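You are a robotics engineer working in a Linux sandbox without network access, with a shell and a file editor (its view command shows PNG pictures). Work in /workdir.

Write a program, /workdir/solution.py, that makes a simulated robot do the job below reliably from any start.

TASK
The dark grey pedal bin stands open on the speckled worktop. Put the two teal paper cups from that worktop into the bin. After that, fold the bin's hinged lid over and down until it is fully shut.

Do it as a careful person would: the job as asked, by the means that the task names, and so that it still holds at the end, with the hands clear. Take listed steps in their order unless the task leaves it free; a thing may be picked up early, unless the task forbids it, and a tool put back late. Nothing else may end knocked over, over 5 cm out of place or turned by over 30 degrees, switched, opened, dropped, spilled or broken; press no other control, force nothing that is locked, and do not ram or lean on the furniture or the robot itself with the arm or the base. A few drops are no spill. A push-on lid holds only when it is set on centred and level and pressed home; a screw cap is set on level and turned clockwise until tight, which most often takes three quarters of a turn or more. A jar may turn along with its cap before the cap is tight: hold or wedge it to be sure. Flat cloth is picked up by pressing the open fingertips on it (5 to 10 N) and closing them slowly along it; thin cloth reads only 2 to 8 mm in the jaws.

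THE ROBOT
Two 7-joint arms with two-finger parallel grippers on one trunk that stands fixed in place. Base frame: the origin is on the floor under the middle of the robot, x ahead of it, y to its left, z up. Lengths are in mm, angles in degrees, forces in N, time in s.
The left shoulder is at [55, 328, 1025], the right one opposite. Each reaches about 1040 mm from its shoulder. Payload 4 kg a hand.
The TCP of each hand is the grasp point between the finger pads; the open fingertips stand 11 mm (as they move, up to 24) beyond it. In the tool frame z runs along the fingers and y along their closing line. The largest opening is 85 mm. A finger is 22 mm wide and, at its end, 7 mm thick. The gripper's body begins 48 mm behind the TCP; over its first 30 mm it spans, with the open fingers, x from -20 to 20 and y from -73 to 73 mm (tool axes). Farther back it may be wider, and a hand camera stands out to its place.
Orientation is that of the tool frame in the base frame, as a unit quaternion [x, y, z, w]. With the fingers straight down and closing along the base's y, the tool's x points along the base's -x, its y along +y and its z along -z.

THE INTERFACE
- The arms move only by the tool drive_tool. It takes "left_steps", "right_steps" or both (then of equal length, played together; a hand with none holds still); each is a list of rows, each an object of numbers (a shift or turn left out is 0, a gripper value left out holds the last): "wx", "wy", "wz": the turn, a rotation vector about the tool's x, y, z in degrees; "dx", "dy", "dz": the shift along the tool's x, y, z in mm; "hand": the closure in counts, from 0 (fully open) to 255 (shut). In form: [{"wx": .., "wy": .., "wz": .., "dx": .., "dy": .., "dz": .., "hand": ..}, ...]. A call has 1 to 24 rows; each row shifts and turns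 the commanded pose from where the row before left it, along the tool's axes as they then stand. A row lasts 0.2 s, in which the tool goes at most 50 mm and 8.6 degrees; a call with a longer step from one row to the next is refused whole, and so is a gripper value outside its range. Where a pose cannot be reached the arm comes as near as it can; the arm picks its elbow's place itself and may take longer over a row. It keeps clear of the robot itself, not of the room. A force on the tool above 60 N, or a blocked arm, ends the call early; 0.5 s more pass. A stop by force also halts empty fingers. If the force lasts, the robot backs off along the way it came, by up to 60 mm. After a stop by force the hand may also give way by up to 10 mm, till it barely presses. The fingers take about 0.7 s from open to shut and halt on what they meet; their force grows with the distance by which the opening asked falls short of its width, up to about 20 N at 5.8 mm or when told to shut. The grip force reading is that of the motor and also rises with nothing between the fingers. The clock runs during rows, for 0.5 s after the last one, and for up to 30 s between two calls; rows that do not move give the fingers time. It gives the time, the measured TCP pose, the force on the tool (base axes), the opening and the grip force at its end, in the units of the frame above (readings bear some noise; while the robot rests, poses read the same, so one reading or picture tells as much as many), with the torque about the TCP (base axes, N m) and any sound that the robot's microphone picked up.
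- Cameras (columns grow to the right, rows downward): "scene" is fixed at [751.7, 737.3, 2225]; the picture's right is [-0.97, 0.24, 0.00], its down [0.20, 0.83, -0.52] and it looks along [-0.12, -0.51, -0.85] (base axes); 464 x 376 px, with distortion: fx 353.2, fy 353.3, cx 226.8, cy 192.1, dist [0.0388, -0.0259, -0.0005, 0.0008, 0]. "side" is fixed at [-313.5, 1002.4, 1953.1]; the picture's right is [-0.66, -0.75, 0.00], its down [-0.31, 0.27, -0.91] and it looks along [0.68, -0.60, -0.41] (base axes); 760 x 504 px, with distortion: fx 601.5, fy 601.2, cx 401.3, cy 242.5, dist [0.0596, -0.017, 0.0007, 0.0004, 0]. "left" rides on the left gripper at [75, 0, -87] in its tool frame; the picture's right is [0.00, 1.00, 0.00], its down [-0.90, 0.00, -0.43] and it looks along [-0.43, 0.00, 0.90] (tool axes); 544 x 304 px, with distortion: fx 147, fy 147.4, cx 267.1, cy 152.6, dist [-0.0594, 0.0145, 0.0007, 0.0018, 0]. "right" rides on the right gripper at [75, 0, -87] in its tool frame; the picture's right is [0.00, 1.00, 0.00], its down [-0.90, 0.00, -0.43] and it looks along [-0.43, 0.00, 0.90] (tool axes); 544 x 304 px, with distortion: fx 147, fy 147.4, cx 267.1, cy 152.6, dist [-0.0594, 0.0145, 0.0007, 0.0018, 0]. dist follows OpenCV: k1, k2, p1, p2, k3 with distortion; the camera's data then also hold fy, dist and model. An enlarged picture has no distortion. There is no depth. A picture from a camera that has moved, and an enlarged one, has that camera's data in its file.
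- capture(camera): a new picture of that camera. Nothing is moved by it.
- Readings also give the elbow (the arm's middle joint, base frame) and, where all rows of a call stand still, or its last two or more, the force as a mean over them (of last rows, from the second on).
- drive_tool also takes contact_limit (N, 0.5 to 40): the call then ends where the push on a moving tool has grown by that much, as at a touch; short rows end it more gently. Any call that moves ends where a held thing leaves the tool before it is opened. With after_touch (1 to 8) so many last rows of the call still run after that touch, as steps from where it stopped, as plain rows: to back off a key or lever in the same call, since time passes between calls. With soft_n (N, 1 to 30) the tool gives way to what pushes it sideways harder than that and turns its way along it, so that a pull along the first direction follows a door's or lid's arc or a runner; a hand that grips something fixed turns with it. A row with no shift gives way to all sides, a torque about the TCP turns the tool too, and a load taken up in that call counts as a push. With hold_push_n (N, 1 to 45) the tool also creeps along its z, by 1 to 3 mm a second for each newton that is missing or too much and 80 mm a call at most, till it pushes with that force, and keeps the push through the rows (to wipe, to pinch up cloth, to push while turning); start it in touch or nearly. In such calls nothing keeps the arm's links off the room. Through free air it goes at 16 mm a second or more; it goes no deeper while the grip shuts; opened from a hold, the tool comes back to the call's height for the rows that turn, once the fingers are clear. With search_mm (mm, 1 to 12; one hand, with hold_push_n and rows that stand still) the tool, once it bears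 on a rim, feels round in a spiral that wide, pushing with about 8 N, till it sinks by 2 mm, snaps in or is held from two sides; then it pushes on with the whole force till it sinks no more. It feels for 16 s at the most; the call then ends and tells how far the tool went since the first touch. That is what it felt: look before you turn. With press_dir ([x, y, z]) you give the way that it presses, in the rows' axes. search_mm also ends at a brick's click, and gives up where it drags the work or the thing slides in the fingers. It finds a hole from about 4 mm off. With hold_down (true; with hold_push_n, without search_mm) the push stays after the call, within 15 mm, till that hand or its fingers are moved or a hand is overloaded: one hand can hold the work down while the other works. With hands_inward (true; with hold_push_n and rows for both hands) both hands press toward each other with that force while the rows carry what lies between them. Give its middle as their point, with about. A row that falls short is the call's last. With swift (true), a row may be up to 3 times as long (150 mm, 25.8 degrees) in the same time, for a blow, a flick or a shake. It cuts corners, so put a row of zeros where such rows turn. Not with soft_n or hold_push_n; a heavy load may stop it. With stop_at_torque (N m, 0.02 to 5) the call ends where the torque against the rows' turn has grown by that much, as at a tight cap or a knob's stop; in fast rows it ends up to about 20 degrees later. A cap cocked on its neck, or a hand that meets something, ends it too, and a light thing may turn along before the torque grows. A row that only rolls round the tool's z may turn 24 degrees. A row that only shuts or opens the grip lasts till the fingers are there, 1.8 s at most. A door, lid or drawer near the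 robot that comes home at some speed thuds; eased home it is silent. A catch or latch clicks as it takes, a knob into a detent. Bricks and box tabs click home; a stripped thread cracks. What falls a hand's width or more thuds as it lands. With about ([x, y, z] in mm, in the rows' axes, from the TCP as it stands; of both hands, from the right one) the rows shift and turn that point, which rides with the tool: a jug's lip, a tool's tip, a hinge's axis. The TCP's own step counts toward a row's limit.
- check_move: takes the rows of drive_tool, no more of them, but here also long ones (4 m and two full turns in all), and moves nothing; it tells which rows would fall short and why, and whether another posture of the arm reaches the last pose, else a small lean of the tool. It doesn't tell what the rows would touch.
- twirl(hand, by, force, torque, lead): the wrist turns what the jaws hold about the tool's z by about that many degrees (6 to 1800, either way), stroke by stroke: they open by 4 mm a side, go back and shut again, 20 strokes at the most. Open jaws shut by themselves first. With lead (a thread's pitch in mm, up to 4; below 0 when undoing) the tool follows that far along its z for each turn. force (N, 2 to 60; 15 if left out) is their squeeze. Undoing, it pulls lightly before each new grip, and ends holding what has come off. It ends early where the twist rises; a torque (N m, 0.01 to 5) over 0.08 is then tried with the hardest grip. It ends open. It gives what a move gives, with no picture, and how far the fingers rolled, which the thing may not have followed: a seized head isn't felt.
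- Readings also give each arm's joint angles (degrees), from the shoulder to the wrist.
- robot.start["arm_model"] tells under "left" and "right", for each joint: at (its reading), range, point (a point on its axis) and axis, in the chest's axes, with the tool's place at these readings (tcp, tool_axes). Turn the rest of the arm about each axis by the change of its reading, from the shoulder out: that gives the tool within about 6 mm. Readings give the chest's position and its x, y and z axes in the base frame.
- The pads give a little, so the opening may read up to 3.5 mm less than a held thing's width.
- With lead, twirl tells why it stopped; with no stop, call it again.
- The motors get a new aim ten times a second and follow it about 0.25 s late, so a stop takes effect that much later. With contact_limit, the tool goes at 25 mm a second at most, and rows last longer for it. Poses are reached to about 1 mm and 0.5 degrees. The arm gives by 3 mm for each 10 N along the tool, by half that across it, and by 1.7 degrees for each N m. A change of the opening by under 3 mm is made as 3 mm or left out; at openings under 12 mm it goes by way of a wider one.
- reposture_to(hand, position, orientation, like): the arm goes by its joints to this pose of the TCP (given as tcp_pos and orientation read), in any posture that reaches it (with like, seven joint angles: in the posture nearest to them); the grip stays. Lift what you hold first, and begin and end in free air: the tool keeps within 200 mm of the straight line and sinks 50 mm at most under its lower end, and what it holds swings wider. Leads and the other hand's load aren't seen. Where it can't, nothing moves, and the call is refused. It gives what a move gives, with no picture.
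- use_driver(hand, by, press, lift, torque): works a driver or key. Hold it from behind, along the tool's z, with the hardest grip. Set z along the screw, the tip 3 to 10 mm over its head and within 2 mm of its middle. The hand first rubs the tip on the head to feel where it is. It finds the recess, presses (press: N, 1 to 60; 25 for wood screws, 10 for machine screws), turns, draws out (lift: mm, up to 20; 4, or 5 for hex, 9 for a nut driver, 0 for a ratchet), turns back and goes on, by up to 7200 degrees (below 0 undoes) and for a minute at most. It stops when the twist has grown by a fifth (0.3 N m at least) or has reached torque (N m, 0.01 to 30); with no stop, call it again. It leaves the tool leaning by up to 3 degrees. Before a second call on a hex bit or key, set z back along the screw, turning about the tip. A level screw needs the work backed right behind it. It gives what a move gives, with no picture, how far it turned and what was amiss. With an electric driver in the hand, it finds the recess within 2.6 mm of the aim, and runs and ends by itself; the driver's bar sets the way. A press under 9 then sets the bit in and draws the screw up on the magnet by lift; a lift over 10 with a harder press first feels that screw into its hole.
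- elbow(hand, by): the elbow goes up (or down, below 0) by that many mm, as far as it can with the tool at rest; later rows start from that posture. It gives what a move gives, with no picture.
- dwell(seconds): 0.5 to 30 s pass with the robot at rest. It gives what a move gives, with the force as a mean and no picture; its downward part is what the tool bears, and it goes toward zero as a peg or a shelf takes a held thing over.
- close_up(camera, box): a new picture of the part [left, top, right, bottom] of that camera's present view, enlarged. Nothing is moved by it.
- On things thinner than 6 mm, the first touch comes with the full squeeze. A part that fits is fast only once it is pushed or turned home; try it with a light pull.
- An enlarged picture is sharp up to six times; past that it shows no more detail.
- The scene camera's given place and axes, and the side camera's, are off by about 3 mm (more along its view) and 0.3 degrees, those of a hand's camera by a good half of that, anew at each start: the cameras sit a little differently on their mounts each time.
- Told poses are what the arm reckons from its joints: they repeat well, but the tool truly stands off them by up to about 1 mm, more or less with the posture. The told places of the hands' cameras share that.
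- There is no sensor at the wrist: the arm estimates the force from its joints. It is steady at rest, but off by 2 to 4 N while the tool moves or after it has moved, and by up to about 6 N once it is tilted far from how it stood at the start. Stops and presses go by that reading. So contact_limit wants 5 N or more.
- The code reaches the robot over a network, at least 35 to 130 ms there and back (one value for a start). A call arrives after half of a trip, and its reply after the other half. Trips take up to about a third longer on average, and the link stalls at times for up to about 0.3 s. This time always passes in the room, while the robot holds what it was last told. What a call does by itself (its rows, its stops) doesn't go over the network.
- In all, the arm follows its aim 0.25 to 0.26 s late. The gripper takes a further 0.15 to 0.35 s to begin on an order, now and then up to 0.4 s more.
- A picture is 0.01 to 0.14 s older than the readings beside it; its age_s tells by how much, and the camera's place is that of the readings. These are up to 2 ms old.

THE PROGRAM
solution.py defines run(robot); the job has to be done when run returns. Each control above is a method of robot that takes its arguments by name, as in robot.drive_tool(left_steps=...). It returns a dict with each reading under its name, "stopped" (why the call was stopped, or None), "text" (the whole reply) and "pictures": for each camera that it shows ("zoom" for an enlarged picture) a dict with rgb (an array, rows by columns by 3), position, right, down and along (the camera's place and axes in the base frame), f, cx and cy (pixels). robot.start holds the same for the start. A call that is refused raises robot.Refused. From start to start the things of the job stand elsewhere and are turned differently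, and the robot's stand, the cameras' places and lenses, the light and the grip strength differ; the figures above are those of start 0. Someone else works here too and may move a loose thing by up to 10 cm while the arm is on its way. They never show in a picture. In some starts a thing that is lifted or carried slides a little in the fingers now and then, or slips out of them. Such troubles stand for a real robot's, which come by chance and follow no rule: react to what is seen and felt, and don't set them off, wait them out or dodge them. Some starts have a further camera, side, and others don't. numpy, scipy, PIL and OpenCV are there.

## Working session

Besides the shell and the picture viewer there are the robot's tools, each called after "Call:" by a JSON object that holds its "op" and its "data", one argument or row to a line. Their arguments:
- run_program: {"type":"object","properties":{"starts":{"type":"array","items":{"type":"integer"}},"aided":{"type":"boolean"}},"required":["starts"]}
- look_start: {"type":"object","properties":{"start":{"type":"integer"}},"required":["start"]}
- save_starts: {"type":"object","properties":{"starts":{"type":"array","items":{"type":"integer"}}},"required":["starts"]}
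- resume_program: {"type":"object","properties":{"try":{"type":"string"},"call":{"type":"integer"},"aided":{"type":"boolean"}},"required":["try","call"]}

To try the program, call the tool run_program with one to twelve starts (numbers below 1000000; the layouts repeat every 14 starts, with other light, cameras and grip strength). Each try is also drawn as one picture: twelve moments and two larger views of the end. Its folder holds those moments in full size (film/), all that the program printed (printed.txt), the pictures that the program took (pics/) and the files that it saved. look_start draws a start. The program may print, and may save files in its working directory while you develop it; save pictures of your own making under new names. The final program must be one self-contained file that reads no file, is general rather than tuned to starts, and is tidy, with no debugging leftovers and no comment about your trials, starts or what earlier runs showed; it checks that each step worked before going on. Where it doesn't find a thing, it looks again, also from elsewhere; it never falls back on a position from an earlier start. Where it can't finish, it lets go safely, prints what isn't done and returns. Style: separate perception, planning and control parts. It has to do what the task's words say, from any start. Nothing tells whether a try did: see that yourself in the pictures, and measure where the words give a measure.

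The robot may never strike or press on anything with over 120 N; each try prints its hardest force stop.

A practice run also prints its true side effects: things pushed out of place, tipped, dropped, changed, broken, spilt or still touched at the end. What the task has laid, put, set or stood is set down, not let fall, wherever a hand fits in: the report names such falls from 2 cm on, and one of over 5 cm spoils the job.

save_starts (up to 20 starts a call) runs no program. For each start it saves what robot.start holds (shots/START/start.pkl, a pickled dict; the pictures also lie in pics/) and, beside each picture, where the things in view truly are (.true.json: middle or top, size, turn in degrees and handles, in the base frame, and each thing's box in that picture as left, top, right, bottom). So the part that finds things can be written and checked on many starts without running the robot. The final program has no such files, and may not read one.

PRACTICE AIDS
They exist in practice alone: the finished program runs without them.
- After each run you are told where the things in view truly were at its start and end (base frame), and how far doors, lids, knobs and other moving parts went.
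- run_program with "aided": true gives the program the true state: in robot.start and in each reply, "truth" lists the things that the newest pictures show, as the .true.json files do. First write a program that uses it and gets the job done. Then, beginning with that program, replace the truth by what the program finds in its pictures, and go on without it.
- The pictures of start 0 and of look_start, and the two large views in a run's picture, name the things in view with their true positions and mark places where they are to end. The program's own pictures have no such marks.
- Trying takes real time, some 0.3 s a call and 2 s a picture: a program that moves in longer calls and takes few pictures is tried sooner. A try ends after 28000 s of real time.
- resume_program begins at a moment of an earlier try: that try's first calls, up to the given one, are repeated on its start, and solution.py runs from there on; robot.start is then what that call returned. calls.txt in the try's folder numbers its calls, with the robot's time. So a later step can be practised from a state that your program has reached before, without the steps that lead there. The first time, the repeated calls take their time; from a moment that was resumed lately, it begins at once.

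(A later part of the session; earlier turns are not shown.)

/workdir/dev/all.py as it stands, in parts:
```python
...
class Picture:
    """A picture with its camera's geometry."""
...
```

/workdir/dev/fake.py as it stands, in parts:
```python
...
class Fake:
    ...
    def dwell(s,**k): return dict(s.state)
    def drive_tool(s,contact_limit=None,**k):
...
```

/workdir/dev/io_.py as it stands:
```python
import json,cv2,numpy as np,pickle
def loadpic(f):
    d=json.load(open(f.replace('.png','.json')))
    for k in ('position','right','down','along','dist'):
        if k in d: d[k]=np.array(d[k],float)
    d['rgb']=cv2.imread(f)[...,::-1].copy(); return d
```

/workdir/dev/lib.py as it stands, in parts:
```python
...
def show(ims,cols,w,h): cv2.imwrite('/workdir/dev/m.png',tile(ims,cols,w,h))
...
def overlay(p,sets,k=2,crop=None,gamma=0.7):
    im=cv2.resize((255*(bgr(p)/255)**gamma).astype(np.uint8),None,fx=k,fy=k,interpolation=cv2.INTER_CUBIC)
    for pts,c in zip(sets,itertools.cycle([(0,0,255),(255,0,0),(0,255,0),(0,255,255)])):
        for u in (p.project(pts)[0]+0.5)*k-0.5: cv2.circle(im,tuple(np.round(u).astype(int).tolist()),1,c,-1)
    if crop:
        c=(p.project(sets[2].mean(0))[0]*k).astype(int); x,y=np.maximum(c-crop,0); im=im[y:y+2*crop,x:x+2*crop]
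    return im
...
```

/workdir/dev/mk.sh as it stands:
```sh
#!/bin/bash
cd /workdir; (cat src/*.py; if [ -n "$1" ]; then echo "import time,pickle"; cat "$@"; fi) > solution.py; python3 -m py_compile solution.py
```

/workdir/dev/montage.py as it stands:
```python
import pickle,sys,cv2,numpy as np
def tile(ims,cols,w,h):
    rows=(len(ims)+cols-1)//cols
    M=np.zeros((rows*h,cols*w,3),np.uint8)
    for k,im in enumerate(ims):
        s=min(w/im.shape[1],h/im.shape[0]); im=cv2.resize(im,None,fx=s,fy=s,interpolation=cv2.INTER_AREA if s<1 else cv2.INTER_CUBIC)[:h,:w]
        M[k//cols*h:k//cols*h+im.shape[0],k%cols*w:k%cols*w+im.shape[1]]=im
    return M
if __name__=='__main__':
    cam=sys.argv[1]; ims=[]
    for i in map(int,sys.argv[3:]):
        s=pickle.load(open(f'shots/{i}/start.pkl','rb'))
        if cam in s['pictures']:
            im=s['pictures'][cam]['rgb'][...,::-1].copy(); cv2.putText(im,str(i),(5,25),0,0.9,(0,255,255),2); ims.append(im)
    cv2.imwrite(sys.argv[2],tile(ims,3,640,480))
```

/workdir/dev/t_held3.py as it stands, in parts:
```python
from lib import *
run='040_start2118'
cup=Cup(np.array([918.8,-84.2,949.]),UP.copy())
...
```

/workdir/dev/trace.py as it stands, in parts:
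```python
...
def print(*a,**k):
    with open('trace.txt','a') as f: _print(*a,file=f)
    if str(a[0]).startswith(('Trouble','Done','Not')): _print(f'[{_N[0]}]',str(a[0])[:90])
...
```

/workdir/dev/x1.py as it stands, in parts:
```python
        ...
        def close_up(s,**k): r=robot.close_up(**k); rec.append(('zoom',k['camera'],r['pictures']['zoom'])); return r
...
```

View /workdir/dev/m.png

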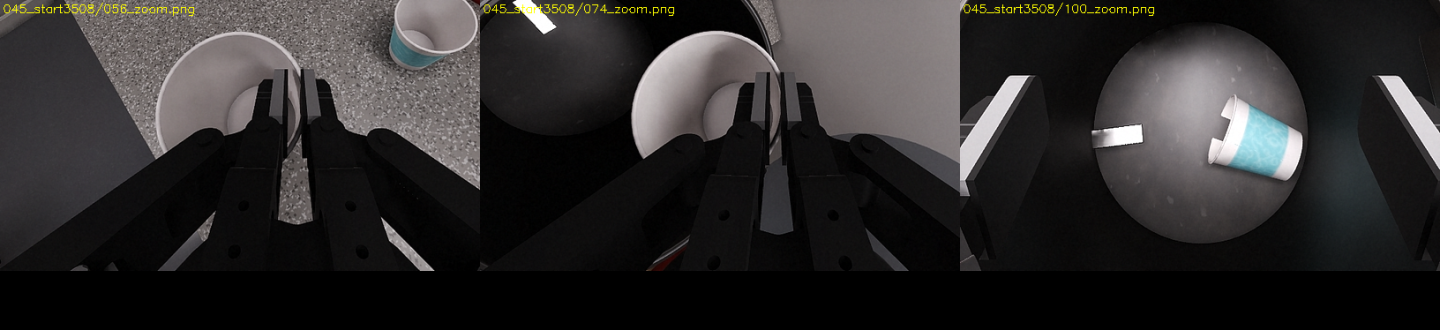

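Call:
{"op": "resume_program", "data": {
  "try": "045_start3508",
  "call": 81,
  "aided": true
}}

```text
start 3508: the program ran to its end; ended at 142 s after 0 calls; force stops 0; side effects: none; picture: runs/051_start3508/film.png
truly, at the start (base frame, mm): spare paper cup middle [838.0, 302.0, 949.0], turned -82.0 degrees; pedal bin middle [671.0, -275.0, 1082.0], turned -168.0 degrees; spare paper cup middle [665.0, 345.0, 949.0], turned 158.0 degrees; pedal bin lid middle [702.0, -420.0, 1384.0], turned to 94.0 degrees (shut 0.0, open 94.0); pedal middle [640.0, -128.0, 949.0], turned to -0.0 degrees (shut 0.0, open 6.0)
truly, at the end (base frame, mm): spare paper cup middle [838.0, 302.0, 949.0], turned -82.0 degrees; pedal bin middle [671.0, -275.0, 1082.0], turned -168.0 degrees; spare paper cup middle [660.0, -333.0, 964.0], turned 163.0 degrees; pedal bin lid middle [702.0, -420.0, 1384.0], turned to 94.0 degrees (shut 0.0, open 94.0); pedal middle [640.0, -128.0, 949.0], turned to -0.0 degrees (shut 0.0, open 6.0)
truly, parts that move: pedal bin lid turns from 0 (shut) to 94 (open) degrees: 94 at the start, 94 to 94 on the way, 94 at the end; pedal turns from 0 (shut) to 6 (open) degrees: -0 at the start, -0 to -0 on the way, -0 at the end; top right studio unit drawer slides from 0 (shut) to 475 (open) mm: 0 at the start, 0 to 0 on the way, 0 at the end; second right studio unit drawer slides from 0 (shut) to 475 (open) mm: 0 at the start, 0 to 0 on the way, 0 at the end
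left [394.8, 340.0, 1400.3] 85.1 0.1 [1.6, 0.2, 1.6]
right [669.3, -274.9, 1330.3] 85.1 0.0 [1.3, -1.0, -0.8]
[([838.0, 302.0, 949.0], 0, [70.0, 69.0, 78.0]), ([660.0, -333.0, 964.0], 83, [70.0, 69.0, 78.0])] None
```

Call:
{"op": "resume_program", "data": {
  "try": "045_start3508",
  "call": 197,
  "aided": true
}}

```text
start 3508: the program ran to its end; ended at 395 s after 0 calls; force stops 0; side effects: spare cup is still touched; spare cup was dropped, not set down; spare paper cup was let fall 32 cm into its place; picture: runs/052_start3508/film.png
truly, at the start (base frame, mm): spare paper cup middle [838.0, 302.0, 949.0], turned -82.0 degrees; pedal bin middle [671.0, -275.0, 1082.0], turned -168.0 degrees; spare paper cup middle [665.0, 345.0, 949.0], turned 158.0 degrees; pedal bin lid middle [702.0, -420.0, 1384.0], turned to 94.0 degrees (shut 0.0, open 94.0); pedal middle [640.0, -128.0, 949.0], turned to -0.0 degrees (shut 0.0, open 6.0)
truly, at the end (base frame, mm): spare paper cup middle [694.0, 78.0, 948.0], turned -78.0 degrees; pedal bin middle [671.0, -275.0, 1082.0], turned -168.0 degrees; pedal bin lid middle [702.0, -420.0, 1384.0], turned to 94.0 degrees (shut 0.0, open 94.0); spirit level middle [958.0, 117.0, 936.0], turned -90.0 degrees; top right studio unit drawer middle [776.0, 449.0, 779.0], slid to 0.0 (shut 0.0, open 475.0); pedal middle [640.0, -128.0, 949.0], turned to -0.0 degrees (shut 0.0, open 6.0); used mixing tub middle [949.0, 580.0, 964.0], turned -90.0 degrees; second right studio unit drawer middle [776.0, 449.0, 636.0], slid to 0.0 (shut 0.0, open 475.0)
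truly, parts that move: pedal bin lid turns from 0 (shut) to 94 (open) degrees: 94 at the start, 94 to 94 on the way, 94 at the end; pedal turns from 0 (shut) to 6 (open) degrees: -0 at the start, -0 to -0 on the way, -0 at the end; top right studio unit drawer slides from 0 (shut) to 475 (open) mm: 0 at the start, 0 to 0 on the way, 0 at the end; second right studio unit drawer slides from 0 (shut) to 475 (open) mm: 0 at the start, 0 to 0 on the way, 0 at the end
left [394.8, 340.0, 1400.0] 85.1 0.0 [1.1, 0.6, 1.5]
right [780.0, 213.3, 968.0] 85.1 0.1 [-1.0, -0.2, 2.3]
[([694.0, 78.0, 948.0], 3, [70.0, 69.0, 78.0]), ([660.0, -333.0, 964.0], 83, [70.0, 69.0, 78.0])] stopped in row 9 (right hand): the force on the tool changed by as much as was asked; the commanded pose now lies on the row's line, as far along as the tool got
```

```bash
cd /workdir; ls dev | tr '\n' ' '; echo; ls runs | head -80 | tr '\n' ' '; echo; grep -l "GRIP_FORCE\|grasp_force" runs/0[0-2]*/solution.py | tr '\n' ' '; echo; grep -h "grip " runs/03[6-9]*/trace.txt runs/043*/trace.txt | awk '$5>20' | head -40
```

```text
all.py base.py e1.py e2.py e3.py e4.py e5.py fake.py falls.py final_040.py final_045.py good_036.py good_037.py grid.py grid2.py grid3.py io_.py kin.py lib.py m.png m1.png m2.png mk.sh montage.py par.sh probe.py res.py src_037 src_040 src_before_pinch sub.py t_bin.py t_cup.py t_fold.py t_held2.py t_held3.py t_inbin.py t_inbin2.py t_lean.py t_low.py t_m.py t_s.py t_w.py t_w2.py t_w3.py tile.py top.py topple.py trace.py v.py x1.py x1a.py x2.py z.py 
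002_start12 003_start2 004_start8 007_start1 007_start2 007_start9 008_start1 008_start12 008_start13 008_start2 008_start4 008_start9 009_start8 010_start12 011_start13 011_start6 012_start14 012_start16 012_start17 012_start19 012_start20 012_start21 012_start22 012_start23 012_start24 012_start25 012_start26 012_start27 013_start12 013_start9 014_start12 014_start9 015_start12 016_start12 017_start12 018_start12 019_start12 020_start9 021_start9 022_start13 023_start0 023_start1 023_start2 023_start3 023_start4 023_start5 024_start12 025_start12 026_start12 027_start5 028_start5 029_start5 030_start0 030_start5 031_start0 032_start0 033_start0 034_start28 034_start29 034_start30 034_start31 034_start32 034_start33 034_start34 035_start35 035_start36 035_start37 035_start38 035_start39 035_start40 035_start41 036_start43 036_start45 036_start47 036_start48 036_start49 036_start53 037_start112 037_start114 037_start116 
runs/002_start12/solution.py runs/003_start2/solution.py runs/004_start8/solution.py runs/007_start1/solution.py runs/007_start2/solution.py runs/007_start9/solution.py runs/008_start1/solution.py runs/008_start12/solution.py runs/008_start13/solution.py runs/008_start2/solution.py runs/008_start4/solution.py runs/008_start9/solution.py runs/009_start8/solution.py runs/010_start12/solution.py runs/011_start13/solution.py runs/011_start6/solution.py runs/012_start14/solution.py runs/012_start16/solution.py runs/012_start17/solution.py runs/012_start19/solution.py runs/012_start20/solution.py runs/012_start21/solution.py runs/012_start22/solution.py runs/012_start23/solution.py runs/012_start24/solution.py runs/012_start25/solution.py runs/012_start26/solution.py runs/012_start27/solution.py runs/013_start12/solution.py runs/013_start9/solution.py runs/014_start12/solution.py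 runs/014_start9/solution.py runs/015_start12/solution.py runs/016_start12/solution.py runs/017_start12/solution.py runs/018_start12/solution.py runs/019_start12/solution.py runs/020_start9/solution.py runs/021_start9/solution.py runs/022_start13/solution.py runs/023_start0/solution.py runs/023_start1/solution.py runs/023_start2/solution.py runs/023_start3/solution.py runs/023_start4/solution.py runs/023_start5/solution.py runs/024_start12/solution.py runs/025_start12/solution.py runs/026_start12/solution.py runs/027_start5/solution.py runs/028_start5/solution.py runs/029_start5/solution.py 
[268] grip 0.0s w 55.3 f 4.0
[99] grip 0.0s w 58.8 f 4.5
[154] grip 0.0s w 47.5 f 4.8
[144] grip 0.0s w 57.6 f 2.9
[193] grip 0.0s w 54.3 f 2.4
[228] grip 0.0s w 50.8 f 2.9
```

```bash
cd /workdir/dev && PYTHONPATH=.:$PYTHONPATH python3 - <<'EOF'
from lib import *
ims=[]
for run in ('043_start2108','043_start2118','045_start3508','040_start2118','040_start2103','045_start3500'):
    for f in sorted(glob.glob(f'/workdir/runs/{run}/pics/*_zoom.png')):
        p=Picture(loadpic(f),'right')
        if p.position[2]>1380 and p.position[2]<1460 and p.axes[2,2]<-0.9 and np.median(p.rgb)<60:
            im=overlay(p,[],k=1); cv2.putText(im,run[4:]+'/'+os.path.basename(f)[:3],(5,25),0,0.8,(0,255,255),2); ims.append(im)
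print(len(ims)); show(ims[:16],4,450,254)
EOF
```

```text
16
```

View /workdir/dev/m.png

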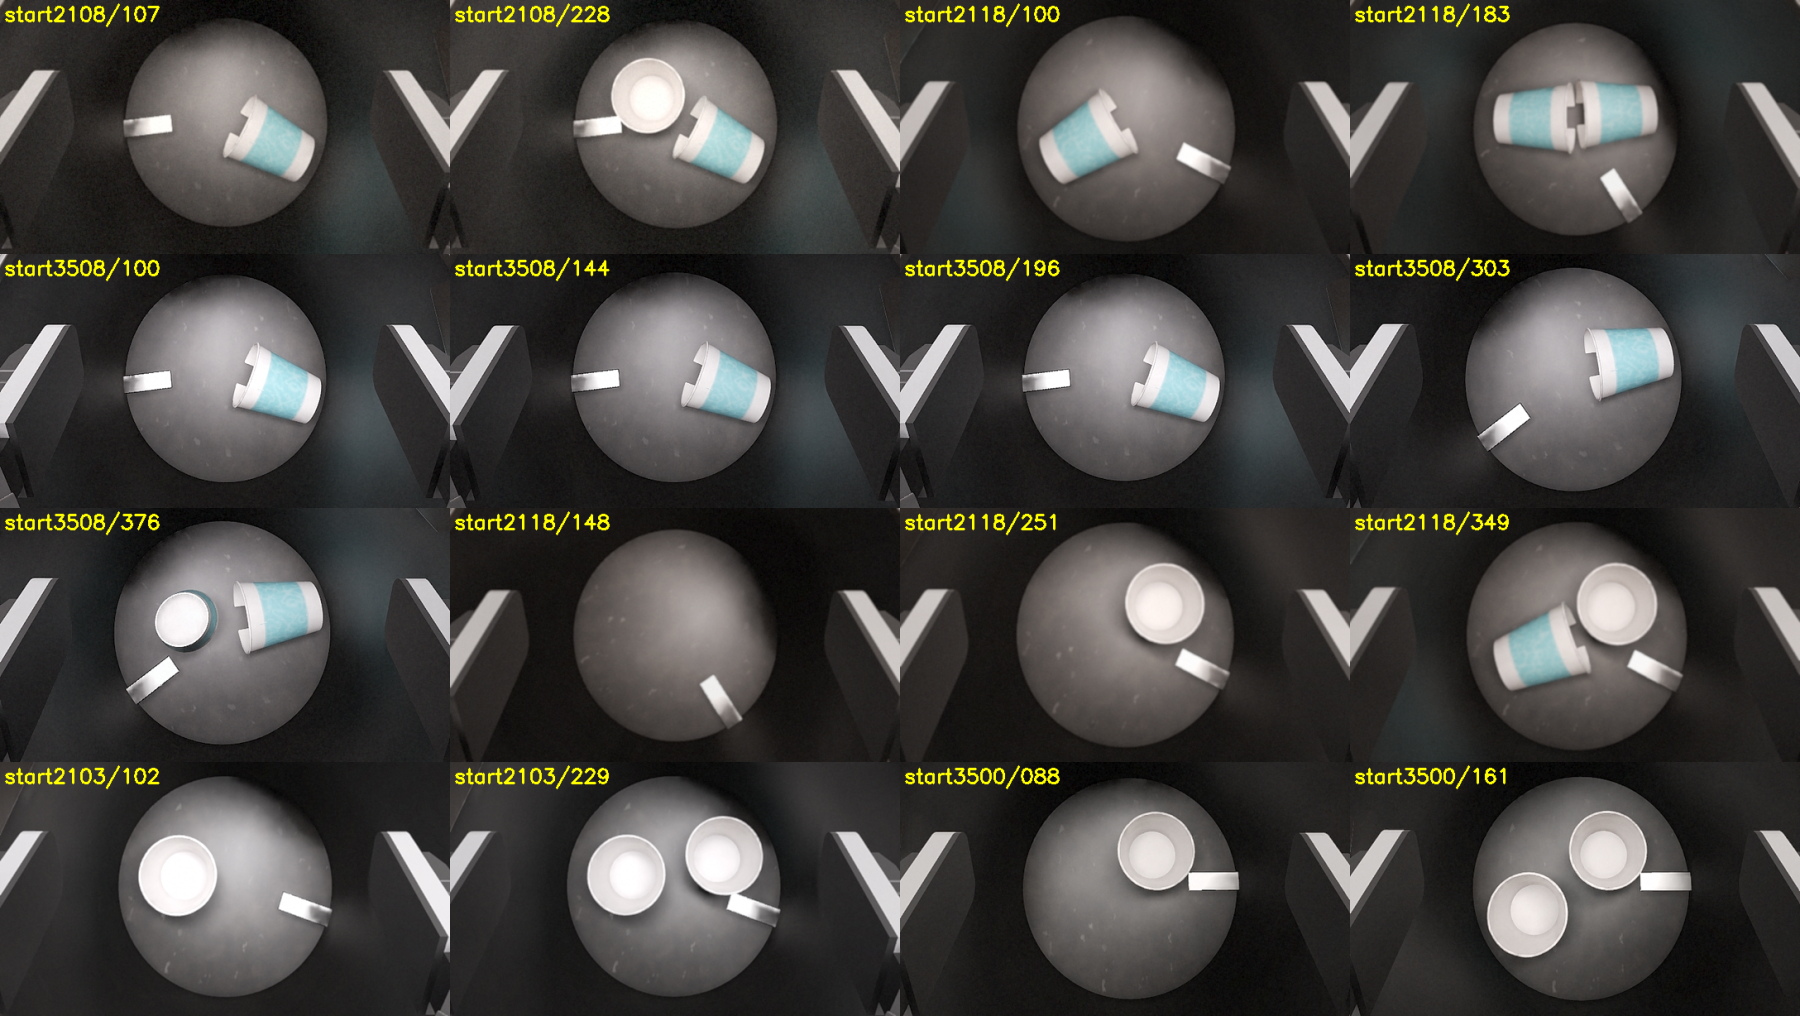

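```bash
cd /workdir/runs && for d in 013_start12 014_start12 015_start12 016_start12 017_start12 018_start12 019_start12 020_start9 021_start9 022_start13; do echo "== $d"; head -c 900 $d/printed.txt; done; echo; sed -n 192,206p 045_start3508/calls.txt
```

```text
== 013_start12
[28] survey 6.4s bin [ 604.7 -314.3] -1.2 cups [[452.9, 159.9, 1.0], [565.5, 65.5, 1.0]]
[28] route 4.4s right lean 10 cost 10 spot None
[35] look_at_cup 0.3s [452.5 157.3 949. ] [-0.0, 0.0, 1.0]
[38] look_at_cup 0.4s [440.9 145.9 939.9] [0.79, 0.59, 0.15]
the cup rests otherwise than it seemed
[57] survey 5.8s bin [ 605.  -314.3] -1.1 cups [[452.3, 159.7, 1.0], [565.3, 66.1, 1.0]]
[57] route 4.9s right lean 10 cost 10 spot None
[64] look_at_cup 0.4s [452.9 157.5 949. ] [-0.0, 0.0, 1.0]
[67] look_at_cup 0.4s [440.3 146.9 939.9] [0.84, 0.52, 0.15]
the cup rests otherwise than it seemed
[86] survey 6.1s bin [ 604.7 -314.3] -1.3 cups [[452.6, 159.4, 1.0], [564.4, 63.1, 1.0]]
[86] route 5.1s right lean 10 cost 10 spot None
[93] look_at_cup 0.4s [452.6 157.4 949. ] [-0.0, 0.0, 1.0]
[96] look_at_cup 0.4s [435.6 152.2 939.9] [0.72, 0.68, 0.15]
the cup rests otherwise than it seemed
real 133 cpu== 014_start12
[28] survey 5.7s bin [ 604.7 -314.3] -1.2 cups [[563.8, 63.1, 1.0], [452.8, 160.0, 1.0]]
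[28] route 3.0s right lean 10 cost 10 spot None
[35] look_at_cup 0.3s [452.8 158.  949. ] [-0.0, 0.0, 1.0]
[38] look_at_cup 0.3s [452.4 158.  949. ] [-0.0, 0.0, 1.0]
[40] grip 0.0s w 59.5 f 4.2
[43] lowering_for 0.1s clr 15.2 fall 2.1 tilt 10
[52] look_at_bin 2.3s [ 605.  -314.3] -1.3 lid 94
[54] lowering_for 0.1s clr 15.4 fall 2.1 tilt 10
[70] cups_in_bin 1.6s [[579.0, -350.0, 1.0]]
[86] survey 3.9s bin [ 604.7 -314.3] -1.3 cups [[563.7, 62.6, 1.0]]
[86] route 4.6s right lean 20 cost 10 spot None
[93] look_at_cup 0.2s [564.7  61.6 949. ] [0.0, 0.0, 1.0]
[96] look_at_cup 0.3s [564.7  61.2 949. ] [0.0, 0.0, 1.0]
[98] grip 0.0s w 59.5 f 4.1
Trouble: the right arm stopped: stopped in row 5 (right hand): the held thing left the tool; the commanded pose is now the measured one.
[106] grip 0.0s w 34.0 f 0.== 015_start12
clock: 139.8
left_tcp_pos: [395.0, 340.0, 1399.7]
left_orientation: [0.881, -0.117, 0.455, 0.061]
left_ft_force: [1.2, 1.6, 0.2]
left_mean force: [1.19, 1.59, 0.24]
left_ft_torque: [-0.11, 0.34, -0.36]
left_gripper_width: 85.2
left_grasp_force: 0.1
left_joint angles: [-106.5, 35.8, -154.5, 79.7, 39.1, 79.9, -17.9]
left_elbow: [-26.1, 559.0, 1368.1]
right_tcp_pos: [565.2, 61.8, 979.8]
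right_orientation: [0.982, 0.066, 0.174, -0.007]
right_ft_force: [-1.1, -0.2, 3.6]
right_mean force: [-0.84, -0.1, 2.82]
right_ft_torque: [-0.13, -0.07, -0.05]
right_gripper_width: 59.5
right_grasp_force: 4.2
right_joint angles: [-106.9, -54.5, -103.0, 69.1, -52.1, 71.9, 0.1]
right_elbow: [148.0, 4.9, 1263.9]
right joints allow a turn about the tool's z of: [180.0, -210.0]
chest position: [-0.1, 0.0, 1024.6]
chest axes: [[1.0, 0.0, 0.0001], [0.0, 1.0, 0.0], [-0.0001, 0.0, 1.0]]
139.8 [565.2, 61.8, 979.8] 59.== 016_start12
139.8 [565.2, 61.8, 979.8] 59.5 4.2 [-1.1, -0.2, 3.6] None []
141.1 [560.3, 60.4, 1013.6] 58.0 0.0 [0.2, -0.5, -1.7] stopped in row 5 (right hand): the held thing left the tool; the commanded pose is now the measured one []
clock: 141.1
left_tcp_pos: [395.1, 340.1, 1399.6]
left_orientation: [0.881, -0.117, 0.455, 0.061]
left_ft_force: [1.2, 1.7, 0.2]
left_ft_torque: [-0.11, 0.34, -0.36]
left_gripper_width: 85.2
left_grasp_force: 0.1
left_joint angles: [-106.5, 35.8, -154.5, 79.7, 39.1, 79.9, -17.9]
left_elbow: [-26.1, 
142.2 [560.4, 60.4, 1013.6] 58.0 0.1 [0.3, -0.7, -1.8] None []
143.3 [560.4, 60.4, 1013.6] 58.0 0.0 [0.3, -0.8, -1.7] None []
144.5 [560.4, 60.4, 1013.6] 58.0 0.2 [0.3, -0.7, -1.7] None []
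== 017_start12
139.8 [565.2, 61.8, 979.8] 59.5 4.2 [-1.1, -0.2, 3.6] None [([563.0, 62.0, 949.0], 0, [70.0, 69.0, 78.0])]
140.9 [565.1, 60.8, 979.5] 56.5 6.0 [-1.9, -0.2, 4.3] None [([564.0, 60.0, 949.0], 0, [70.0, 69.0, 78.0])]
142.1 [565.1, 60.7, 980.0] 52.8 8.8 [-2.1, -0.3, 5.4] None [([564.0, 61.0, 949.0], 0, [70.0, 69.0, 78.0])]
146.0 [550.3, 59.8, 1086.7] 52.5 7.9 [-0.7, -1.5, -0.1] None [([549.0, 59.0, 1056.0], 0, [70.0, 69.0, 78.0])]
147.1 [551.0, 60.5, 1086.6] 48.8 10.4 [-1.0, -1.7, 0.5] None [([550.0, 60.0, 1055.0], 0, [70.0, 69.0, 78.0])]
148.0 [551.0, 60.5, 1086.6] 46.0 12.4 [-0.9, -1.7, 0.5] None [([550.0, 60.0, 1055.0], 0, [70.0, 69.0, 78.0])]
149.0 [551.0, 60.5, 1086.6] 42.0 13.3 [-0.9, -1.6, 0.5] None [([550.0, 60.0, 1054.0], 0, [70.0, 69.0, 78.0])]
150.9 [551.0, 60.5, 1086.6] 34.8 16.7 [-0.9, -1.7, 0.6] None [([550.0, 60.0, 1053.0], 0, [70.0, 69.0, 78.0])]
== 018_start12
144.7 [553.5, 59.8, 1062.5] 58.8 4.1 [-1.2, -1.5, -0.7] None [([552.0, 60.0, 1033.0], 0)]
147.4 [565.6, 60.7, 977.8] 58.8 3.4 [-0.1, -1.3, 2.2] None [([564.0, 60.0, 949.0], 0)]
149.9 [553.9, 59.6, 1062.2] 58.8 3.6 [-0.6, -0.7, -0.6] None [([552.0, 60.0, 1033.0], 0)]
152.5 [564.9, 61.1, 977.8] 58.8 3.4 [0.2, -1.0, 2.4] None [([563.0, 61.0, 949.0], 0)]
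155.1 [553.5, 59.5, 1062.1] 58.8 3.8 [1.2, -1.2, -1.2] None [([552.0, 59.0, 1034.0], 0)]
157.8 [565.3, 61.2, 977.8] 58.8 3.7 [-1.0, -0.6, 1.2] None [([563.0, 61.0, 949.0], 0)]
160.3 [553.4, 59.3, 1061.6] 58.8 3.9 [-0.4, -1.6, -0.5] None [([552.0, 59.0, 1033.0], 0)]
162.9 [565.6, 60.9, 977.4] 58.5 3.3 [-0.2, -1.4, 1.7] None [([564.0, 61.0, 949.0], 0)]
165.4 [553.6, 59.2, 1062.1] 58.8 3.1 [-0.7, -0.8, 0.4] None [([552.0, 59.0, 1034.0], 0)]
168.0 [565.4, 60.4, 977.5] 58.5 3.1 [0.1, -0.5, 1.5] None [([563.0, 60.0, 949.0], 0)]
== 019_start12
140.9 [565.1, 60.8, 979.5] 56.5 6.0 [-1.9, -0.2, 4.3] None [([564.0, 60.0, 949.0], 0)]
142.1 [565.1, 60.7, 980.0] 52.8 8.8 [-2.1, -0.3, 5.4] None [([564.0, 61.0, 949.0], 0)]
144.8 [553.3, 59.7, 1061.6] 52.5 7.9 [-0.9, -1.9, -1.2] None [([552.0, 59.0, 1031.0], 0)]
147.4 [565.3, 60.5, 978.6] 52.0 7.8 [-0.3, -0.1, 2.1] None [([564.0, 60.0, 949.0], 0)]
149.9 [553.7, 59.7, 1062.0] 52.5 7.6 [-1.1, -0.4, 0.2] None [([552.0, 59.0, 1033.0], 0)]
152.5 [565.3, 61.3, 978.2] 52.5 7.8 [-0.3, -0.9, 2.8] None [([564.0, 61.0, 949.0], 0)]
155.1 [554.0, 59.5, 1062.1] 52.5 7.5 [-0.1, -0.9, -0.5] None [([552.0, 59.0, 1033.0], 0)]
157.6 [565.5, 60.6, 978.1] 52.5 8.0 [-1.1, -1.0, 2.0] None [([564.0, 61.0, 949.0], 0)]
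160.2 [554.0, 59.3, 1062.0] 52.5 8.0 [-0.2, -1.7, 0.3] None [([553.0, 59.0, 1033.0], 0)]
162.7 [565.1, 60.6, 977.8] 52.5 7.9 [-0.7, -0.7, 2.7] None [([564.0, 61.0, 949.0], 0)]
165.4 [553.3, 59.8, == 020_start9
[-175. -126. -175.    2. -175. -117. -175.] [175. 126. 175. 145. 175. 117. 175.]
[4] plan_folding 13.2s left 24
[[ -41.    38.  -145.4   71.5  106.7  101.6  -36. ]
 [ -33.5   41.4 -134.4   73.3  109.    97.1  -34.1]
 [ -27.4   37.6 -124.8   80.   111.8   96.3  -30.4]
 [ -20.9   35.  -113.9   88.2  114.6   95.8  -26.5]
 [ -13.9   33.9 -103.    96.8  117.5   96.1  -23. ]
 [  -7.5   35.   -94.3  103.6  118.9   97.9  -21. ]]
  hop [ -41.    38.  -145.4   71.5  106.7  101.6  -36. ] got [ -59.6   30.7 -138.    71.5   87.3   84.2  -37.3]
Traceback (most recent call last):
  File "solution.py", line 1695, in run
    job.travel(hand,folding.path[0])
[ 542.3  302.6 1494.4] [ 1.   0.  -0.3] [ 242.3  510.9 1358.5] [ 152.1  520.1 1389.1]
0.2 [ -55.9   32.2 -139.2   71.4   90.9   87.6  -37.4] [ -58.3   31.2 -138.5   71.2   88.3   85.4  -36.9] [159.1, 521.1, 1387.0] 
0.4 [ -52.    33.7 -140.6   71.4   94.8   91.1  -37.4] [ -54.3   32.8 -139.9   71.2   92.4   89.1  -37. ] [177.9, 521.8, 1381.1] 
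0.6 [ -48.3   35.2 -142.1   71.4   98.7   94.7  -37.2] [ -51.3   34.1 -141.    71.3   95.4   91.8  -37. ] [192.0, 522.1, 1375.9] 
0.8 [ -44.6   36.6 -143.7   71.5  102.7   98.2  -36.7] [ -53.    33.3 -140.2   71.3   93.7   90.2  -37.1] [183.9, 522.0, 1379.1] 
1.0 [ -41.    38.  -145.4   71.5  106.7  101.6  -36. ] [ -55.2   32.4 -139.4   71.2   91.4   88.1  -37.1] [173.0, 522.0, 1382.0] 
1.2 [ -37.5   39.3 -147.1   71.5  110.7  104.9  -35.== 022_start13
[-106.4   35.9 -154.6   79.7   39.3   79.8  -17.7]
5 [(80, 0.3), (84, 0.8), (88, 0.4), (92, 1.1), (96, 1.0), (100, 0.4), (104, 0.7), (108, 0.4), (112, 1.3)]
6 [(-40, 0.4), (-65, 0.5), (-90, 1.0), (-115, 1.9), (-140, 1.7)]
6 [(-140, 1.6), (-145, 1.9), (-150, 1.8), (-155, 4.4), (-160, 7.5), (-165, 10.0), (-170, 12.4)]
2 [(-150, 0.3), (-154, 0.2), (-158, 0.5), (-162, 0.7), (-166, 0.5), (-170, 0.4), (-174, 0.6)]
4 [(60, 0.4), (70, 0.4), (80, 0.4), (90, 0.9), (100, 0.6), (110, 0.5), (120, 0.8), (130, 0.4), (140, 0.8), (150, 0.6), (160, 3.7), (170, 6.5)]
3 [(70, 0.4), (62, 1.2), (54, 1.4), (46, 1.9), (38, 2.5), (30, 3.2), (22, 4.1), (14, 5.1), (6, 6.5)]
j5 40 [(80, 1.5), (88, 0.4), (94, 1.2), (100, 1.2), (106, 2.6)]
j5 60 [(80, 0.5), (88, 0.3), (94, 0.5), (100, 2.4), (106, 4.4)]
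j5 80 [(80, 0.9), (88, 1.0), (94, 1.0), (100, 3.2), (106, 6.6)]
j5 100 [(80, 1.2), (88, 1.3), (94, 1.6), (100, 4.9),
192 388.1 s capture
193 388.2 s close_up
194 392.6 s drive_tool
195 392.7 s capture
196 392.9 s close_up
197 396.1 s drive_tool
198 397.3 s drive_tool
199 398.4 s dwell
200 399.5 s dwell
201 401.5 s drive_tool
202 402.6 s dwell
203 403.7 s dwell
204 406.9 s drive_tool
205 408.0 s dwell
206 408.1 s capture
```

```bash
cd /workdir && cat dev/topple.py; echo ------; cat dev/x2.py | head -60; echo -----; tail -40 runs/019_start12/solution.py
```

```text
# experiment: tip one cup over on purpose, then let the job recover it
class TJob(Job):
    target=None
    def fetch(s):
        cup=min(s.cups,key=lambda c:np.linalg.norm(c.middle[:2]-s.target)-300*(not c.standing))
        others=[o for o in s.cups if o is not cup]
        rooms={n:s.room(h,others) for n,h in s.hands.items()}
        s.route=s.planner().route(cup,rooms,{n:h.q for n,h in s.hands.items()},s.worktop,s.relays<2)
        if not s.route: raise Trouble('no cup can be reached')
        s.pick(s.hands[s.route.grasp.arm.name],cup,s.route.grasp)
    def put_on_worktop(s,h):
        super().put_on_worktop(h); s.target=s.cups[-1].middle[:2]; print('put',_c(s.cups[-1]))
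def run(robot):
    job=TJob(_Counter(robot)); job.survey()
    rng=np.random.default_rng(int(abs(job.bin.xy.sum()*1000)))
    job.target=job.cups[rng.integers(len(job.cups))].middle[:2]
    for _ in range(3):
        try: job.fetch(); break
        except Trouble as t: print('Trouble (before):',t); job.recover(); job.survey()
    hand=[h for h in job.hands.values() if h.load is not None][0]
    cup=hand.held_cup
    p0,A0,q0=hand.position,hand.axes,hand.q
    room=job.room(hand); hand.trail=[]
    for k in range(300):
        R=turn(UP,rng.uniform(-90,90))@turn(heading(rng.uniform(0,360)),85); A=R@hand.axes; p=cup.middle-rng.uniform(0,50)*UP-A@hand.load.middle
        qs,ok=hand.arm.postures(p,A)
        qs=[q for q,o in zip(qs,ok) if o and hand.arm.strain(q).max()<8 and room.clearance(hand.body,q)>25]
        if qs:
            q=min(qs,key=lambda q:np.abs(q-hand.q).sum())
            path=plan_transfer(hand.body,job.air(hand),hand.q,q,job.homes[hand.name],job.worktop.inset)
            if path is not None: break
    try:
        hand.follow(path); c=hand.let_go(); job.target=c.middle[:2]; print('let go',_c(c)); hand.glide(p+45*c.axis,A,pace=12)
    except Trouble as t: print('Trouble (tipping):',t); job.recover()
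    print('tipped at',job.target)
    troubled,troubles=False,0
    while not job.binned and troubles<4 and job.relays<5:
        try:
            job.recover() if troubled else job.step(); troubled=False
        except Trouble as t:
            print(f'Trouble: {t}.'); troubled,troubles=True,troubles+1
    print('Done' if job.binned else 'Not done','real',round(time.time()-_T0))
------
def run(robot):
    np.set_printoptions(precision=1,suppress=True,linewidth=170)
    s0=pickle.load(open('/workdir/shots/0/start.pkl','rb')); now=robot.start
    class R:
        start=s0; Refused=robot.Refused
        def __getattr__(s,n):
            def f(**k):
                r=getattr(robot,n)(**k); s.last=r
                print(n,r['left_tcp_pos'],r['left_orientation'],r['left_ft_force'],r['left_gripper_width'],r['left_joint angles'],r['stopped'],[l for l in r['text'].split('\n') if not l.startswith(('left','right','chest','clock'))])
                return r|{'stopped':None}
            return f
    r=R(); h=Hand(r,'left'); h.read(now); print(h.position,h.axes,h.q)
    A=h.axes; back=lift_for(A); pos=h.position-0.7*back; print('aim',pos,pos+back)
    T=lambda:print([(t['centre'],t['tilt']) for t in r.last['truth'] if 'cup' in t['name']])
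    robot.close_up(camera='left',box=[180,100,360,260]); r.dwell(seconds=0.5); T()
    h.glide(pos+UP,A,pace=9); T(); robot.close_up(camera='left',box=[180,100,360,260]); h.open_to(PINCH_WIDTH); T()
    robot.close_up(camera='left',box=[180,100,360,260]); r.dwell(seconds=0.5); T(); r.dwell(seconds=1.5); T()
    robot.close_up(camera='left',box=[180,100,360,260])
-----
        """Set down what is held, draw the hands back and tell what is not done."""
        for hand in self.hands.values():
            with contextlib.suppress(Trouble):
                hand.back_out()
                if hand.load is not None:
                    self.put_on_worktop(hand)
        with contextlib.suppress(Trouble):
            self.go_to_lookouts(LOOKOUTS[0])
        print(f"Not done: {len(self.binned)} of {CUP_COUNT} cups are in the bin, and its lid is not known to be shut.")


def run(robot):
    job = Job(robot)
    troubled, troubles = False, 0
    while not job.shut and troubles < MOST_TROUBLES and job.relays < 6:
        try:
            job.recover() if troubled else job.step()
            troubled = False
        except Trouble as trouble:
            print(f"Trouble: {trouble}.")
            troubled, troubles = True, troubles + 1
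    if job.shut:
        print("Done: both cups are in the bin and its lid is shut.")
    else:
        job.give_up()
import time,pickle
def run(robot):
    s=robot.start
    def rd(r): 
        print(r['clock'],r['right_tcp_pos'],r['right_gripper_width'],r['right_grasp_force'],r['right_ft_force'],r['stopped'],[(t['centre'],t['tilt']) for t in r.get('truth',[]) if 'cup' in t['name']][-1:])
    A=Rotation.from_quat(s['right_orientation']).as_matrix()
    d=unit(1.5*UP-A[:,2])@A*8.5
    def cyc(n):
        for k in range(n):
            r=robot.drive_tool(right_steps=[dict(dx=d[0],dy=d[1],dz=d[2])]*10); rd(r)
            if r['stopped']: return
            r=robot.drive_tool(right_steps=[dict(dx=-d[0],dy=-d[1],dz=-d[2])]*10); rd(r)
            if r['stopped']: return
    for w in (54,50): rd(robot.drive_tool(right_steps=[dict(hand=3*(85-w))]))
    cyc(5)
```

```bash
cd /workdir && cat > dev/probe.py <<'EOF'
def run(robot):
    s=robot.start
    def rd(s):
        print(s.get('clock'),s.get('right_tcp_pos'),s.get('right_orientation'),s.get('right_gripper_width'),s.get('right_grasp_force'),s.get('right_ft_force'),[(t['centre'],t['tilt'],t['yaw']) for t in s.get('truth',[]) if 'cup' in t['name']], s.get('stopped'))
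    rd(s); print(s['text'][-500:])
    robot.close_up(camera='right',box=[170,90,370,260])
    for _ in range(2): rd(robot.dwell(seconds=0.5))
EOF
dev/mk.sh dev/probe.py
```

```text
(no output)
```

Call:
{"op": "resume_program", "data": {
  "try": "045_start3508",
  "call": 198,
  "aided": true
}}

```text
start 3508: the program ran to its end; ended at 399 s after 3 calls; force stops 0; side effects: spare cup is still touched; spare cup was dropped, not set down; spare paper cup was let fall 32 cm into its place; picture: runs/053_start3508/film.png
truly, at the start (base frame, mm): spare paper cup middle [838.0, 302.0, 949.0], turned -82.0 degrees; pedal bin middle [671.0, -275.0, 1082.0], turned -168.0 degrees; spare paper cup middle [665.0, 345.0, 949.0], turned 158.0 degrees; pedal bin lid middle [702.0, -420.0, 1384.0], turned to 94.0 degrees (shut 0.0, open 94.0); pedal middle [640.0, -128.0, 949.0], turned to -0.0 degrees (shut 0.0, open 6.0)
truly, at the end (base frame, mm): spare paper cup middle [693.0, 77.0, 947.0], turned -78.0 degrees; pedal bin middle [671.0, -275.0, 1082.0], turned -168.0 degrees; pedal bin lid middle [702.0, -420.0, 1384.0], turned to 94.0 degrees (shut 0.0, open 94.0); spirit level middle [958.0, 117.0, 936.0], turned -90.0 degrees; top right studio unit drawer middle [776.0, 449.0, 779.0], slid to 0.0 (shut 0.0, open 475.0); pedal middle [640.0, -128.0, 949.0], turned to -0.0 degrees (shut 0.0, open 6.0); used mixing tub middle [949.0, 580.0, 964.0], turned -90.0 degrees; second right studio unit drawer middle [776.0, 449.0, 636.0], slid to 0.0 (shut 0.0, open 475.0)
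truly, parts that move: pedal bin lid turns from 0 (shut) to 94 (open) degrees: 94 at the start, 94 to 94 on the way, 94 at the end; pedal turns from 0 (shut) to 6 (open) degrees: -0 at the start, -0 to -0 on the way, -0 at the end; top right studio unit drawer slides from 0 (shut) to 475 (open) mm: 0 at the start, 0 to 0 on the way, 0 at the end; second right studio unit drawer slides from 0 (shut) to 475 (open) mm: 0 at the start, 0 to 0 on the way, 0 at the end
396.2 [780.0, 211.5, 968.2] [0.728, 0.473, 0.416, -0.27] 61.3 0.0 [0.2, 1.0, 4.3] [([694.0, 77.0, 947.0], 3, -78.0)] None
80.0, 211.5, 968.2]
right_orientation: [0.728, 0.473, 0.416, -0.27]
right_ft_force: [0.2, 1.0, 4.3]
right_mean force: [-0.05, 0.53, 4.01]
right_ft_torque: [-0.35, 0.25, -0.04]
right_gripper_width: 61.3
right_grasp_force: 0.0
right_joint angles: [-143.9, -67.9, -136.8, 40.9, -99.3, 57.0, 80.6]
right_elbow: [367.1, -86.1, 1179.1]
right joints allow a turn about the tool's z of: [250.0, -90.0]
chest position: [-0.1, 0.1, 1024.8]
chest axes: [[1.0, 0.0, 0.0001], [0.0, 1.0, 0.0], [-0.0001, 0.0, 1.0]]
397.4 [780.0, 211.4, 967.8] [0.728, 0.473, 0.416, -0.27] 61.3 0.1 [0.0, 1.0, 3.8] [([694.0, 77.0, 947.0], 3, -78.0)] None
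398.5 [780.0, 211.4, 967.7] [0.728, 0.473, 0.416, -0.27] 61.3 0.1 [0.1, 1.2, 3.8] [([693.0, 77.0, 947.0], 3, -78.0)] None
```

```bash
cd /workdir; head -3 runs/019_start12/calls.txt; sed -n 96,100p runs/014_start12/calls.txt; cat > dev/probe.py <<'EOF'
WIDTHS=(54,)
def run(robot):
    def rd(s):
        print(s.get('clock'),s.get('right_gripper_width'),s.get('right_grasp_force'),s.get('right_ft_force'),s.get('stopped'))
    rd(robot.start)
    for w in WIDTHS:
        rd(robot.drive_tool(right_steps=[dict(hand=3*(85-w))])); rd(robot.dwell(seconds=1))
EOF
dev/mk.sh dev/probe.py
```

```text
1 1.5 s reposture_to
2 2.6 s reposture_to
3 4.4 s reposture_to
96 135.8 s close_up
97 138.4 s drive_tool
98 139.8 s drive_tool
99 141.0 s drive_tool
100 141.8 s drive_tool
```

Call:
{"op": "resume_program", "data": {
  "try": "014_start12",
  "call": 98
}}

```text
start 12: the program ran to its end; ended at 143 s after 2 calls; force stops 0; side effects: spare cup is still touched; picture: runs/054_start12/film.png
truly, at the start (base frame, mm): spare paper cup middle [452.0, 155.0, 949.0], turned 89.0 degrees; pedal bin middle [604.0, -316.0, 1082.0], turned -91.0 degrees; spare paper cup middle [563.0, 59.0, 949.0], turned -117.0 degrees; pedal bin lid middle [752.0, -320.0, 1384.0], turned to 94.0 degrees (shut 0.0, open 94.0); pedal middle [454.0, -312.0, 949.0], turned to -0.0 degrees (shut 0.0, open 6.0)
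truly, at the end (base frame, mm): spare paper cup middle [578.0, -353.0, 973.0], turned 71.0 degrees; pedal bin middle [604.0, -316.0, 1082.0], turned -91.0 degrees; spare paper cup middle [564.0, 60.0, 949.0], turned -119.0 degrees; pedal bin lid middle [752.0, -320.0, 1384.0], turned to 94.0 degrees (shut 0.0, open 94.0); top right studio unit drawer middle [626.0, 199.0, 779.0], slid to 0.0 (shut 0.0, open 475.0); spirit level middle [808.0, -133.0, 936.0], turned -90.0 degrees; second right studio unit drawer middle [626.0, 199.0, 636.0], slid to 0.0 (shut 0.0, open 475.0); pedal middle [454.0, -312.0, 949.0], turned to -0.0 degrees (shut 0.0, open 6.0); used mixing tub middle [850.0, 395.0, 964.0], turned -90.0 degrees
truly, parts that move: pedal bin lid turns from 0 (shut) to 94 (open) degrees: 94 at the start, 94 to 94 on the way, 94 at the end; pedal turns from 0 (shut) to 6 (open) degrees: -0 at the start, -0 to -0 on the way, -0 at the end; top right studio unit drawer slides from 0 (shut) to 475 (open) mm: 0 at the start, 0 to 0 on the way, 0 at the end; second right studio unit drawer slides from 0 (shut) to 475 (open) mm: 0 at the start, 0 to 0 on the way, 0 at the end
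139.8 59.5 4.2 [-1.1, -0.2, 3.6] None
140.9 56.5 6.0 [-1.9, -0.2, 4.3] None
142.5 56.5 6.9 [-1.9, -0.2, 4.2] None
```

```bash
cd /workdir && sed -i 's/^WIDTHS=.*/WIDTHS=(54,50)/' dev/probe.py && dev/mk.sh dev/probe.py
```

```text
(no output)
```

Call:
{"op": "resume_program", "data": {
  "try": "014_start12",
  "call": 98
}}

```text
start 12: the program ran to its end; ended at 145 s after 4 calls; force stops 0; side effects: spare cup is still touched; picture: runs/055_start12/film.png
truly, at the start (base frame, mm): spare paper cup middle [452.0, 155.0, 949.0], turned 89.0 degrees; pedal bin middle [604.0, -316.0, 1082.0], turned -91.0 degrees; spare paper cup middle [563.0, 59.0, 949.0], turned -117.0 degrees; pedal bin lid middle [752.0, -320.0, 1384.0], turned to 94.0 degrees (shut 0.0, open 94.0); pedal middle [454.0, -312.0, 949.0], turned to -0.0 degrees (shut 0.0, open 6.0)
truly, at the end (base frame, mm): pedal bin middle [604.0, -316.0, 1082.0], turned -91.0 degrees; spare paper cup middle [564.0, 61.0, 949.0], turned -119.0 degrees; pedal bin lid middle [752.0, -320.0, 1384.0], turned to 94.0 degrees (shut 0.0, open 94.0); top right studio unit drawer middle [626.0, 199.0, 779.0], slid to 0.0 (shut 0.0, open 475.0); spirit level middle [808.0, -133.0, 936.0], turned -90.0 degrees; second right studio unit drawer middle [626.0, 199.0, 636.0], slid to 0.0 (shut 0.0, open 475.0); pedal middle [454.0, -312.0, 949.0], turned to -0.0 degrees (shut 0.0, open 6.0); used mixing tub middle [850.0, 395.0, 964.0], turned -90.0 degrees
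truly, parts that move: pedal bin lid turns from 0 (shut) to 94 (open) degrees: 94 at the start, 94 to 94 on the way, 94 at the end; pedal turns from 0 (shut) to 6 (open) degrees: -0 at the start, -0 to -0 on the way, -0 at the end; top right studio unit drawer slides from 0 (shut) to 475 (open) mm: 0 at the start, 0 to 0 on the way, 0 at the end; second right studio unit drawer slides from 0 (shut) to 475 (open) mm: 0 at the start, 0 to 0 on the way, 0 at the end
139.8 59.5 4.2 [-1.1, -0.2, 3.6] None
140.9 56.5 6.0 [-1.9, -0.2, 4.3] None
142.5 56.5 6.9 [-1.9, -0.2, 4.2] None
143.7 52.8 9.3 [-1.8, -0.2, 5.4] None
145.2 52.8 8.1 [-1.9, -0.4, 5.3] None
```

```bash
cd /workdir && sed -i 's/^WIDTHS=.*/WIDTHS=(54,50,46,42)/' dev/probe.py && dev/mk.sh dev/probe.py
```

```text
(no output)
```

Call:
{"op": "resume_program", "data": {
  "try": "014_start12",
  "call": 98
}}

```text
start 12: the program ran to its end; ended at 151 s after 8 calls; force stops 0; side effects: spare cup broken; spare cup is still touched; picture: runs/056_start12/film.png
truly, at the start (base frame, mm): spare paper cup middle [452.0, 155.0, 949.0], turned 89.0 degrees; pedal bin middle [604.0, -316.0, 1082.0], turned -91.0 degrees; spare paper cup middle [563.0, 59.0, 949.0], turned -117.0 degrees; pedal bin lid middle [752.0, -320.0, 1384.0], turned to 94.0 degrees (shut 0.0, open 94.0); pedal middle [454.0, -312.0, 949.0], turned to -0.0 degrees (shut 0.0, open 6.0)
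truly, at the end (base frame, mm): pedal bin middle [604.0, -316.0, 1082.0], turned -91.0 degrees; spare paper cup middle [564.0, 61.0, 949.0], turned -120.0 degrees; pedal bin lid middle [752.0, -320.0, 1384.0], turned to 94.0 degrees (shut 0.0, open 94.0); top right studio unit drawer middle [626.0, 199.0, 779.0], slid to 0.0 (shut 0.0, open 475.0); spirit level middle [808.0, -133.0, 936.0], turned -90.0 degrees; second right studio unit drawer middle [626.0, 199.0, 636.0], slid to 0.0 (shut 0.0, open 475.0); pedal middle [454.0, -312.0, 949.0], turned to -0.0 degrees (shut 0.0, open 6.0); used mixing tub middle [850.0, 395.0, 964.0], turned -90.0 degrees
truly, parts that move: pedal bin lid turns from 0 (shut) to 94 (open) degrees: 94 at the start, 94 to 94 on the way, 94 at the end; pedal turns from 0 (shut) to 6 (open) degrees: -0 at the start, -0 to -0 on the way, -0 at the end; top right studio unit drawer slides from 0 (shut) to 475 (open) mm: 0 at the start, 0 to 0 on the way, 0 at the end; second right studio unit drawer slides from 0 (shut) to 475 (open) mm: 0 at the start, 0 to 0 on the way, 0 at the end
139.8 59.5 4.2 [-1.1, -0.2, 3.6] None
140.9 56.5 6.0 [-1.9, -0.2, 4.3] None
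142.5 56.5 6.9 [-1.9, -0.2, 4.2] None
143.7 52.8 9.3 [-1.8, -0.2, 5.4] None
145.2 52.8 8.1 [-1.9, -0.4, 5.3] None
146.2 49.2 10.4 [-1.8, -0.3, 5.2] None
147.8 49.2 10.2 [-1.8, -0.3, 5.2] None
149.2 46.0 11.6 [-2.5, -0.1, 6.3] None
150.8 46.0 10.8 [-2.3, 0.0, 6.3] None
```

```bash
cd /workdir && cat > dev/probe.py <<'EOF'
def run(robot):
    s=robot.start
    def rd(s):
        print(s.get('clock'),s.get('right_tcp_pos'),s.get('right_orientation'),s.get('right_gripper_width'),s.get('right_grasp_force'),s.get('right_ft_force'),[(t['centre'],t['tilt'],t['yaw']) for t in s.get('truth',[]) if 'cup' in t['name']], s.get('stopped'))
    rd(s)
EOF
dev/mk.sh dev/probe.py
```

```text
(no output)
```

Call:
{"op": "resume_program", "data": {
  "try": "045_start3508",
  "call": 194,
  "aided": true
}}

```text
start 3508: the program ran to its end; ended at 391 s after 0 calls; force stops 0; side effects: none; picture: runs/057_start3508/film.png
truly, at the start (base frame, mm): spare paper cup middle [838.0, 302.0, 949.0], turned -82.0 degrees; pedal bin middle [671.0, -275.0, 1082.0], turned -168.0 degrees; spare paper cup middle [665.0, 345.0, 949.0], turned 158.0 degrees; pedal bin lid middle [702.0, -420.0, 1384.0], turned to 94.0 degrees (shut 0.0, open 94.0); pedal middle [640.0, -128.0, 949.0], turned to -0.0 degrees (shut 0.0, open 6.0)
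truly, at the end (base frame, mm): spare paper cup middle [802.0, 162.0, 940.0], turned -70.0 degrees; pedal bin middle [671.0, -275.0, 1082.0], turned -168.0 degrees; pedal bin lid middle [702.0, -420.0, 1384.0], turned to 94.0 degrees (shut 0.0, open 94.0); spirit level middle [958.0, 117.0, 936.0], turned -90.0 degrees; top right studio unit drawer middle [776.0, 449.0, 779.0], slid to 0.0 (shut 0.0, open 475.0); pedal middle [640.0, -128.0, 949.0], turned to -0.0 degrees (shut 0.0, open 6.0); used mixing tub middle [949.0, 580.0, 964.0], turned -90.0 degrees; second right studio unit drawer middle [776.0, 449.0, 636.0], slid to 0.0 (shut 0.0, open 475.0)
truly, parts that move: pedal bin lid turns from 0 (shut) to 94 (open) degrees: 94 at the start, 94 to 94 on the way, 94 at the end; pedal turns from 0 (shut) to 6 (open) degrees: -0 at the start, -0 to -0 on the way, -0 at the end; top right studio unit drawer slides from 0 (shut) to 475 (open) mm: 0 at the start, 0 to 0 on the way, 0 at the end; second right studio unit drawer slides from 0 (shut) to 475 (open) mm: 0 at the start, 0 to 0 on the way, 0 at the end
391.2 [777.9, 209.5, 989.6] [0.725, 0.469, 0.422, -0.275] 85.1 0.1 [0.1, 0.9, -0.9] [([802.0, 162.0, 940.0], 83, -70.0), ([660.0, -333.0, 964.0], 83, 163.0)] None
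```

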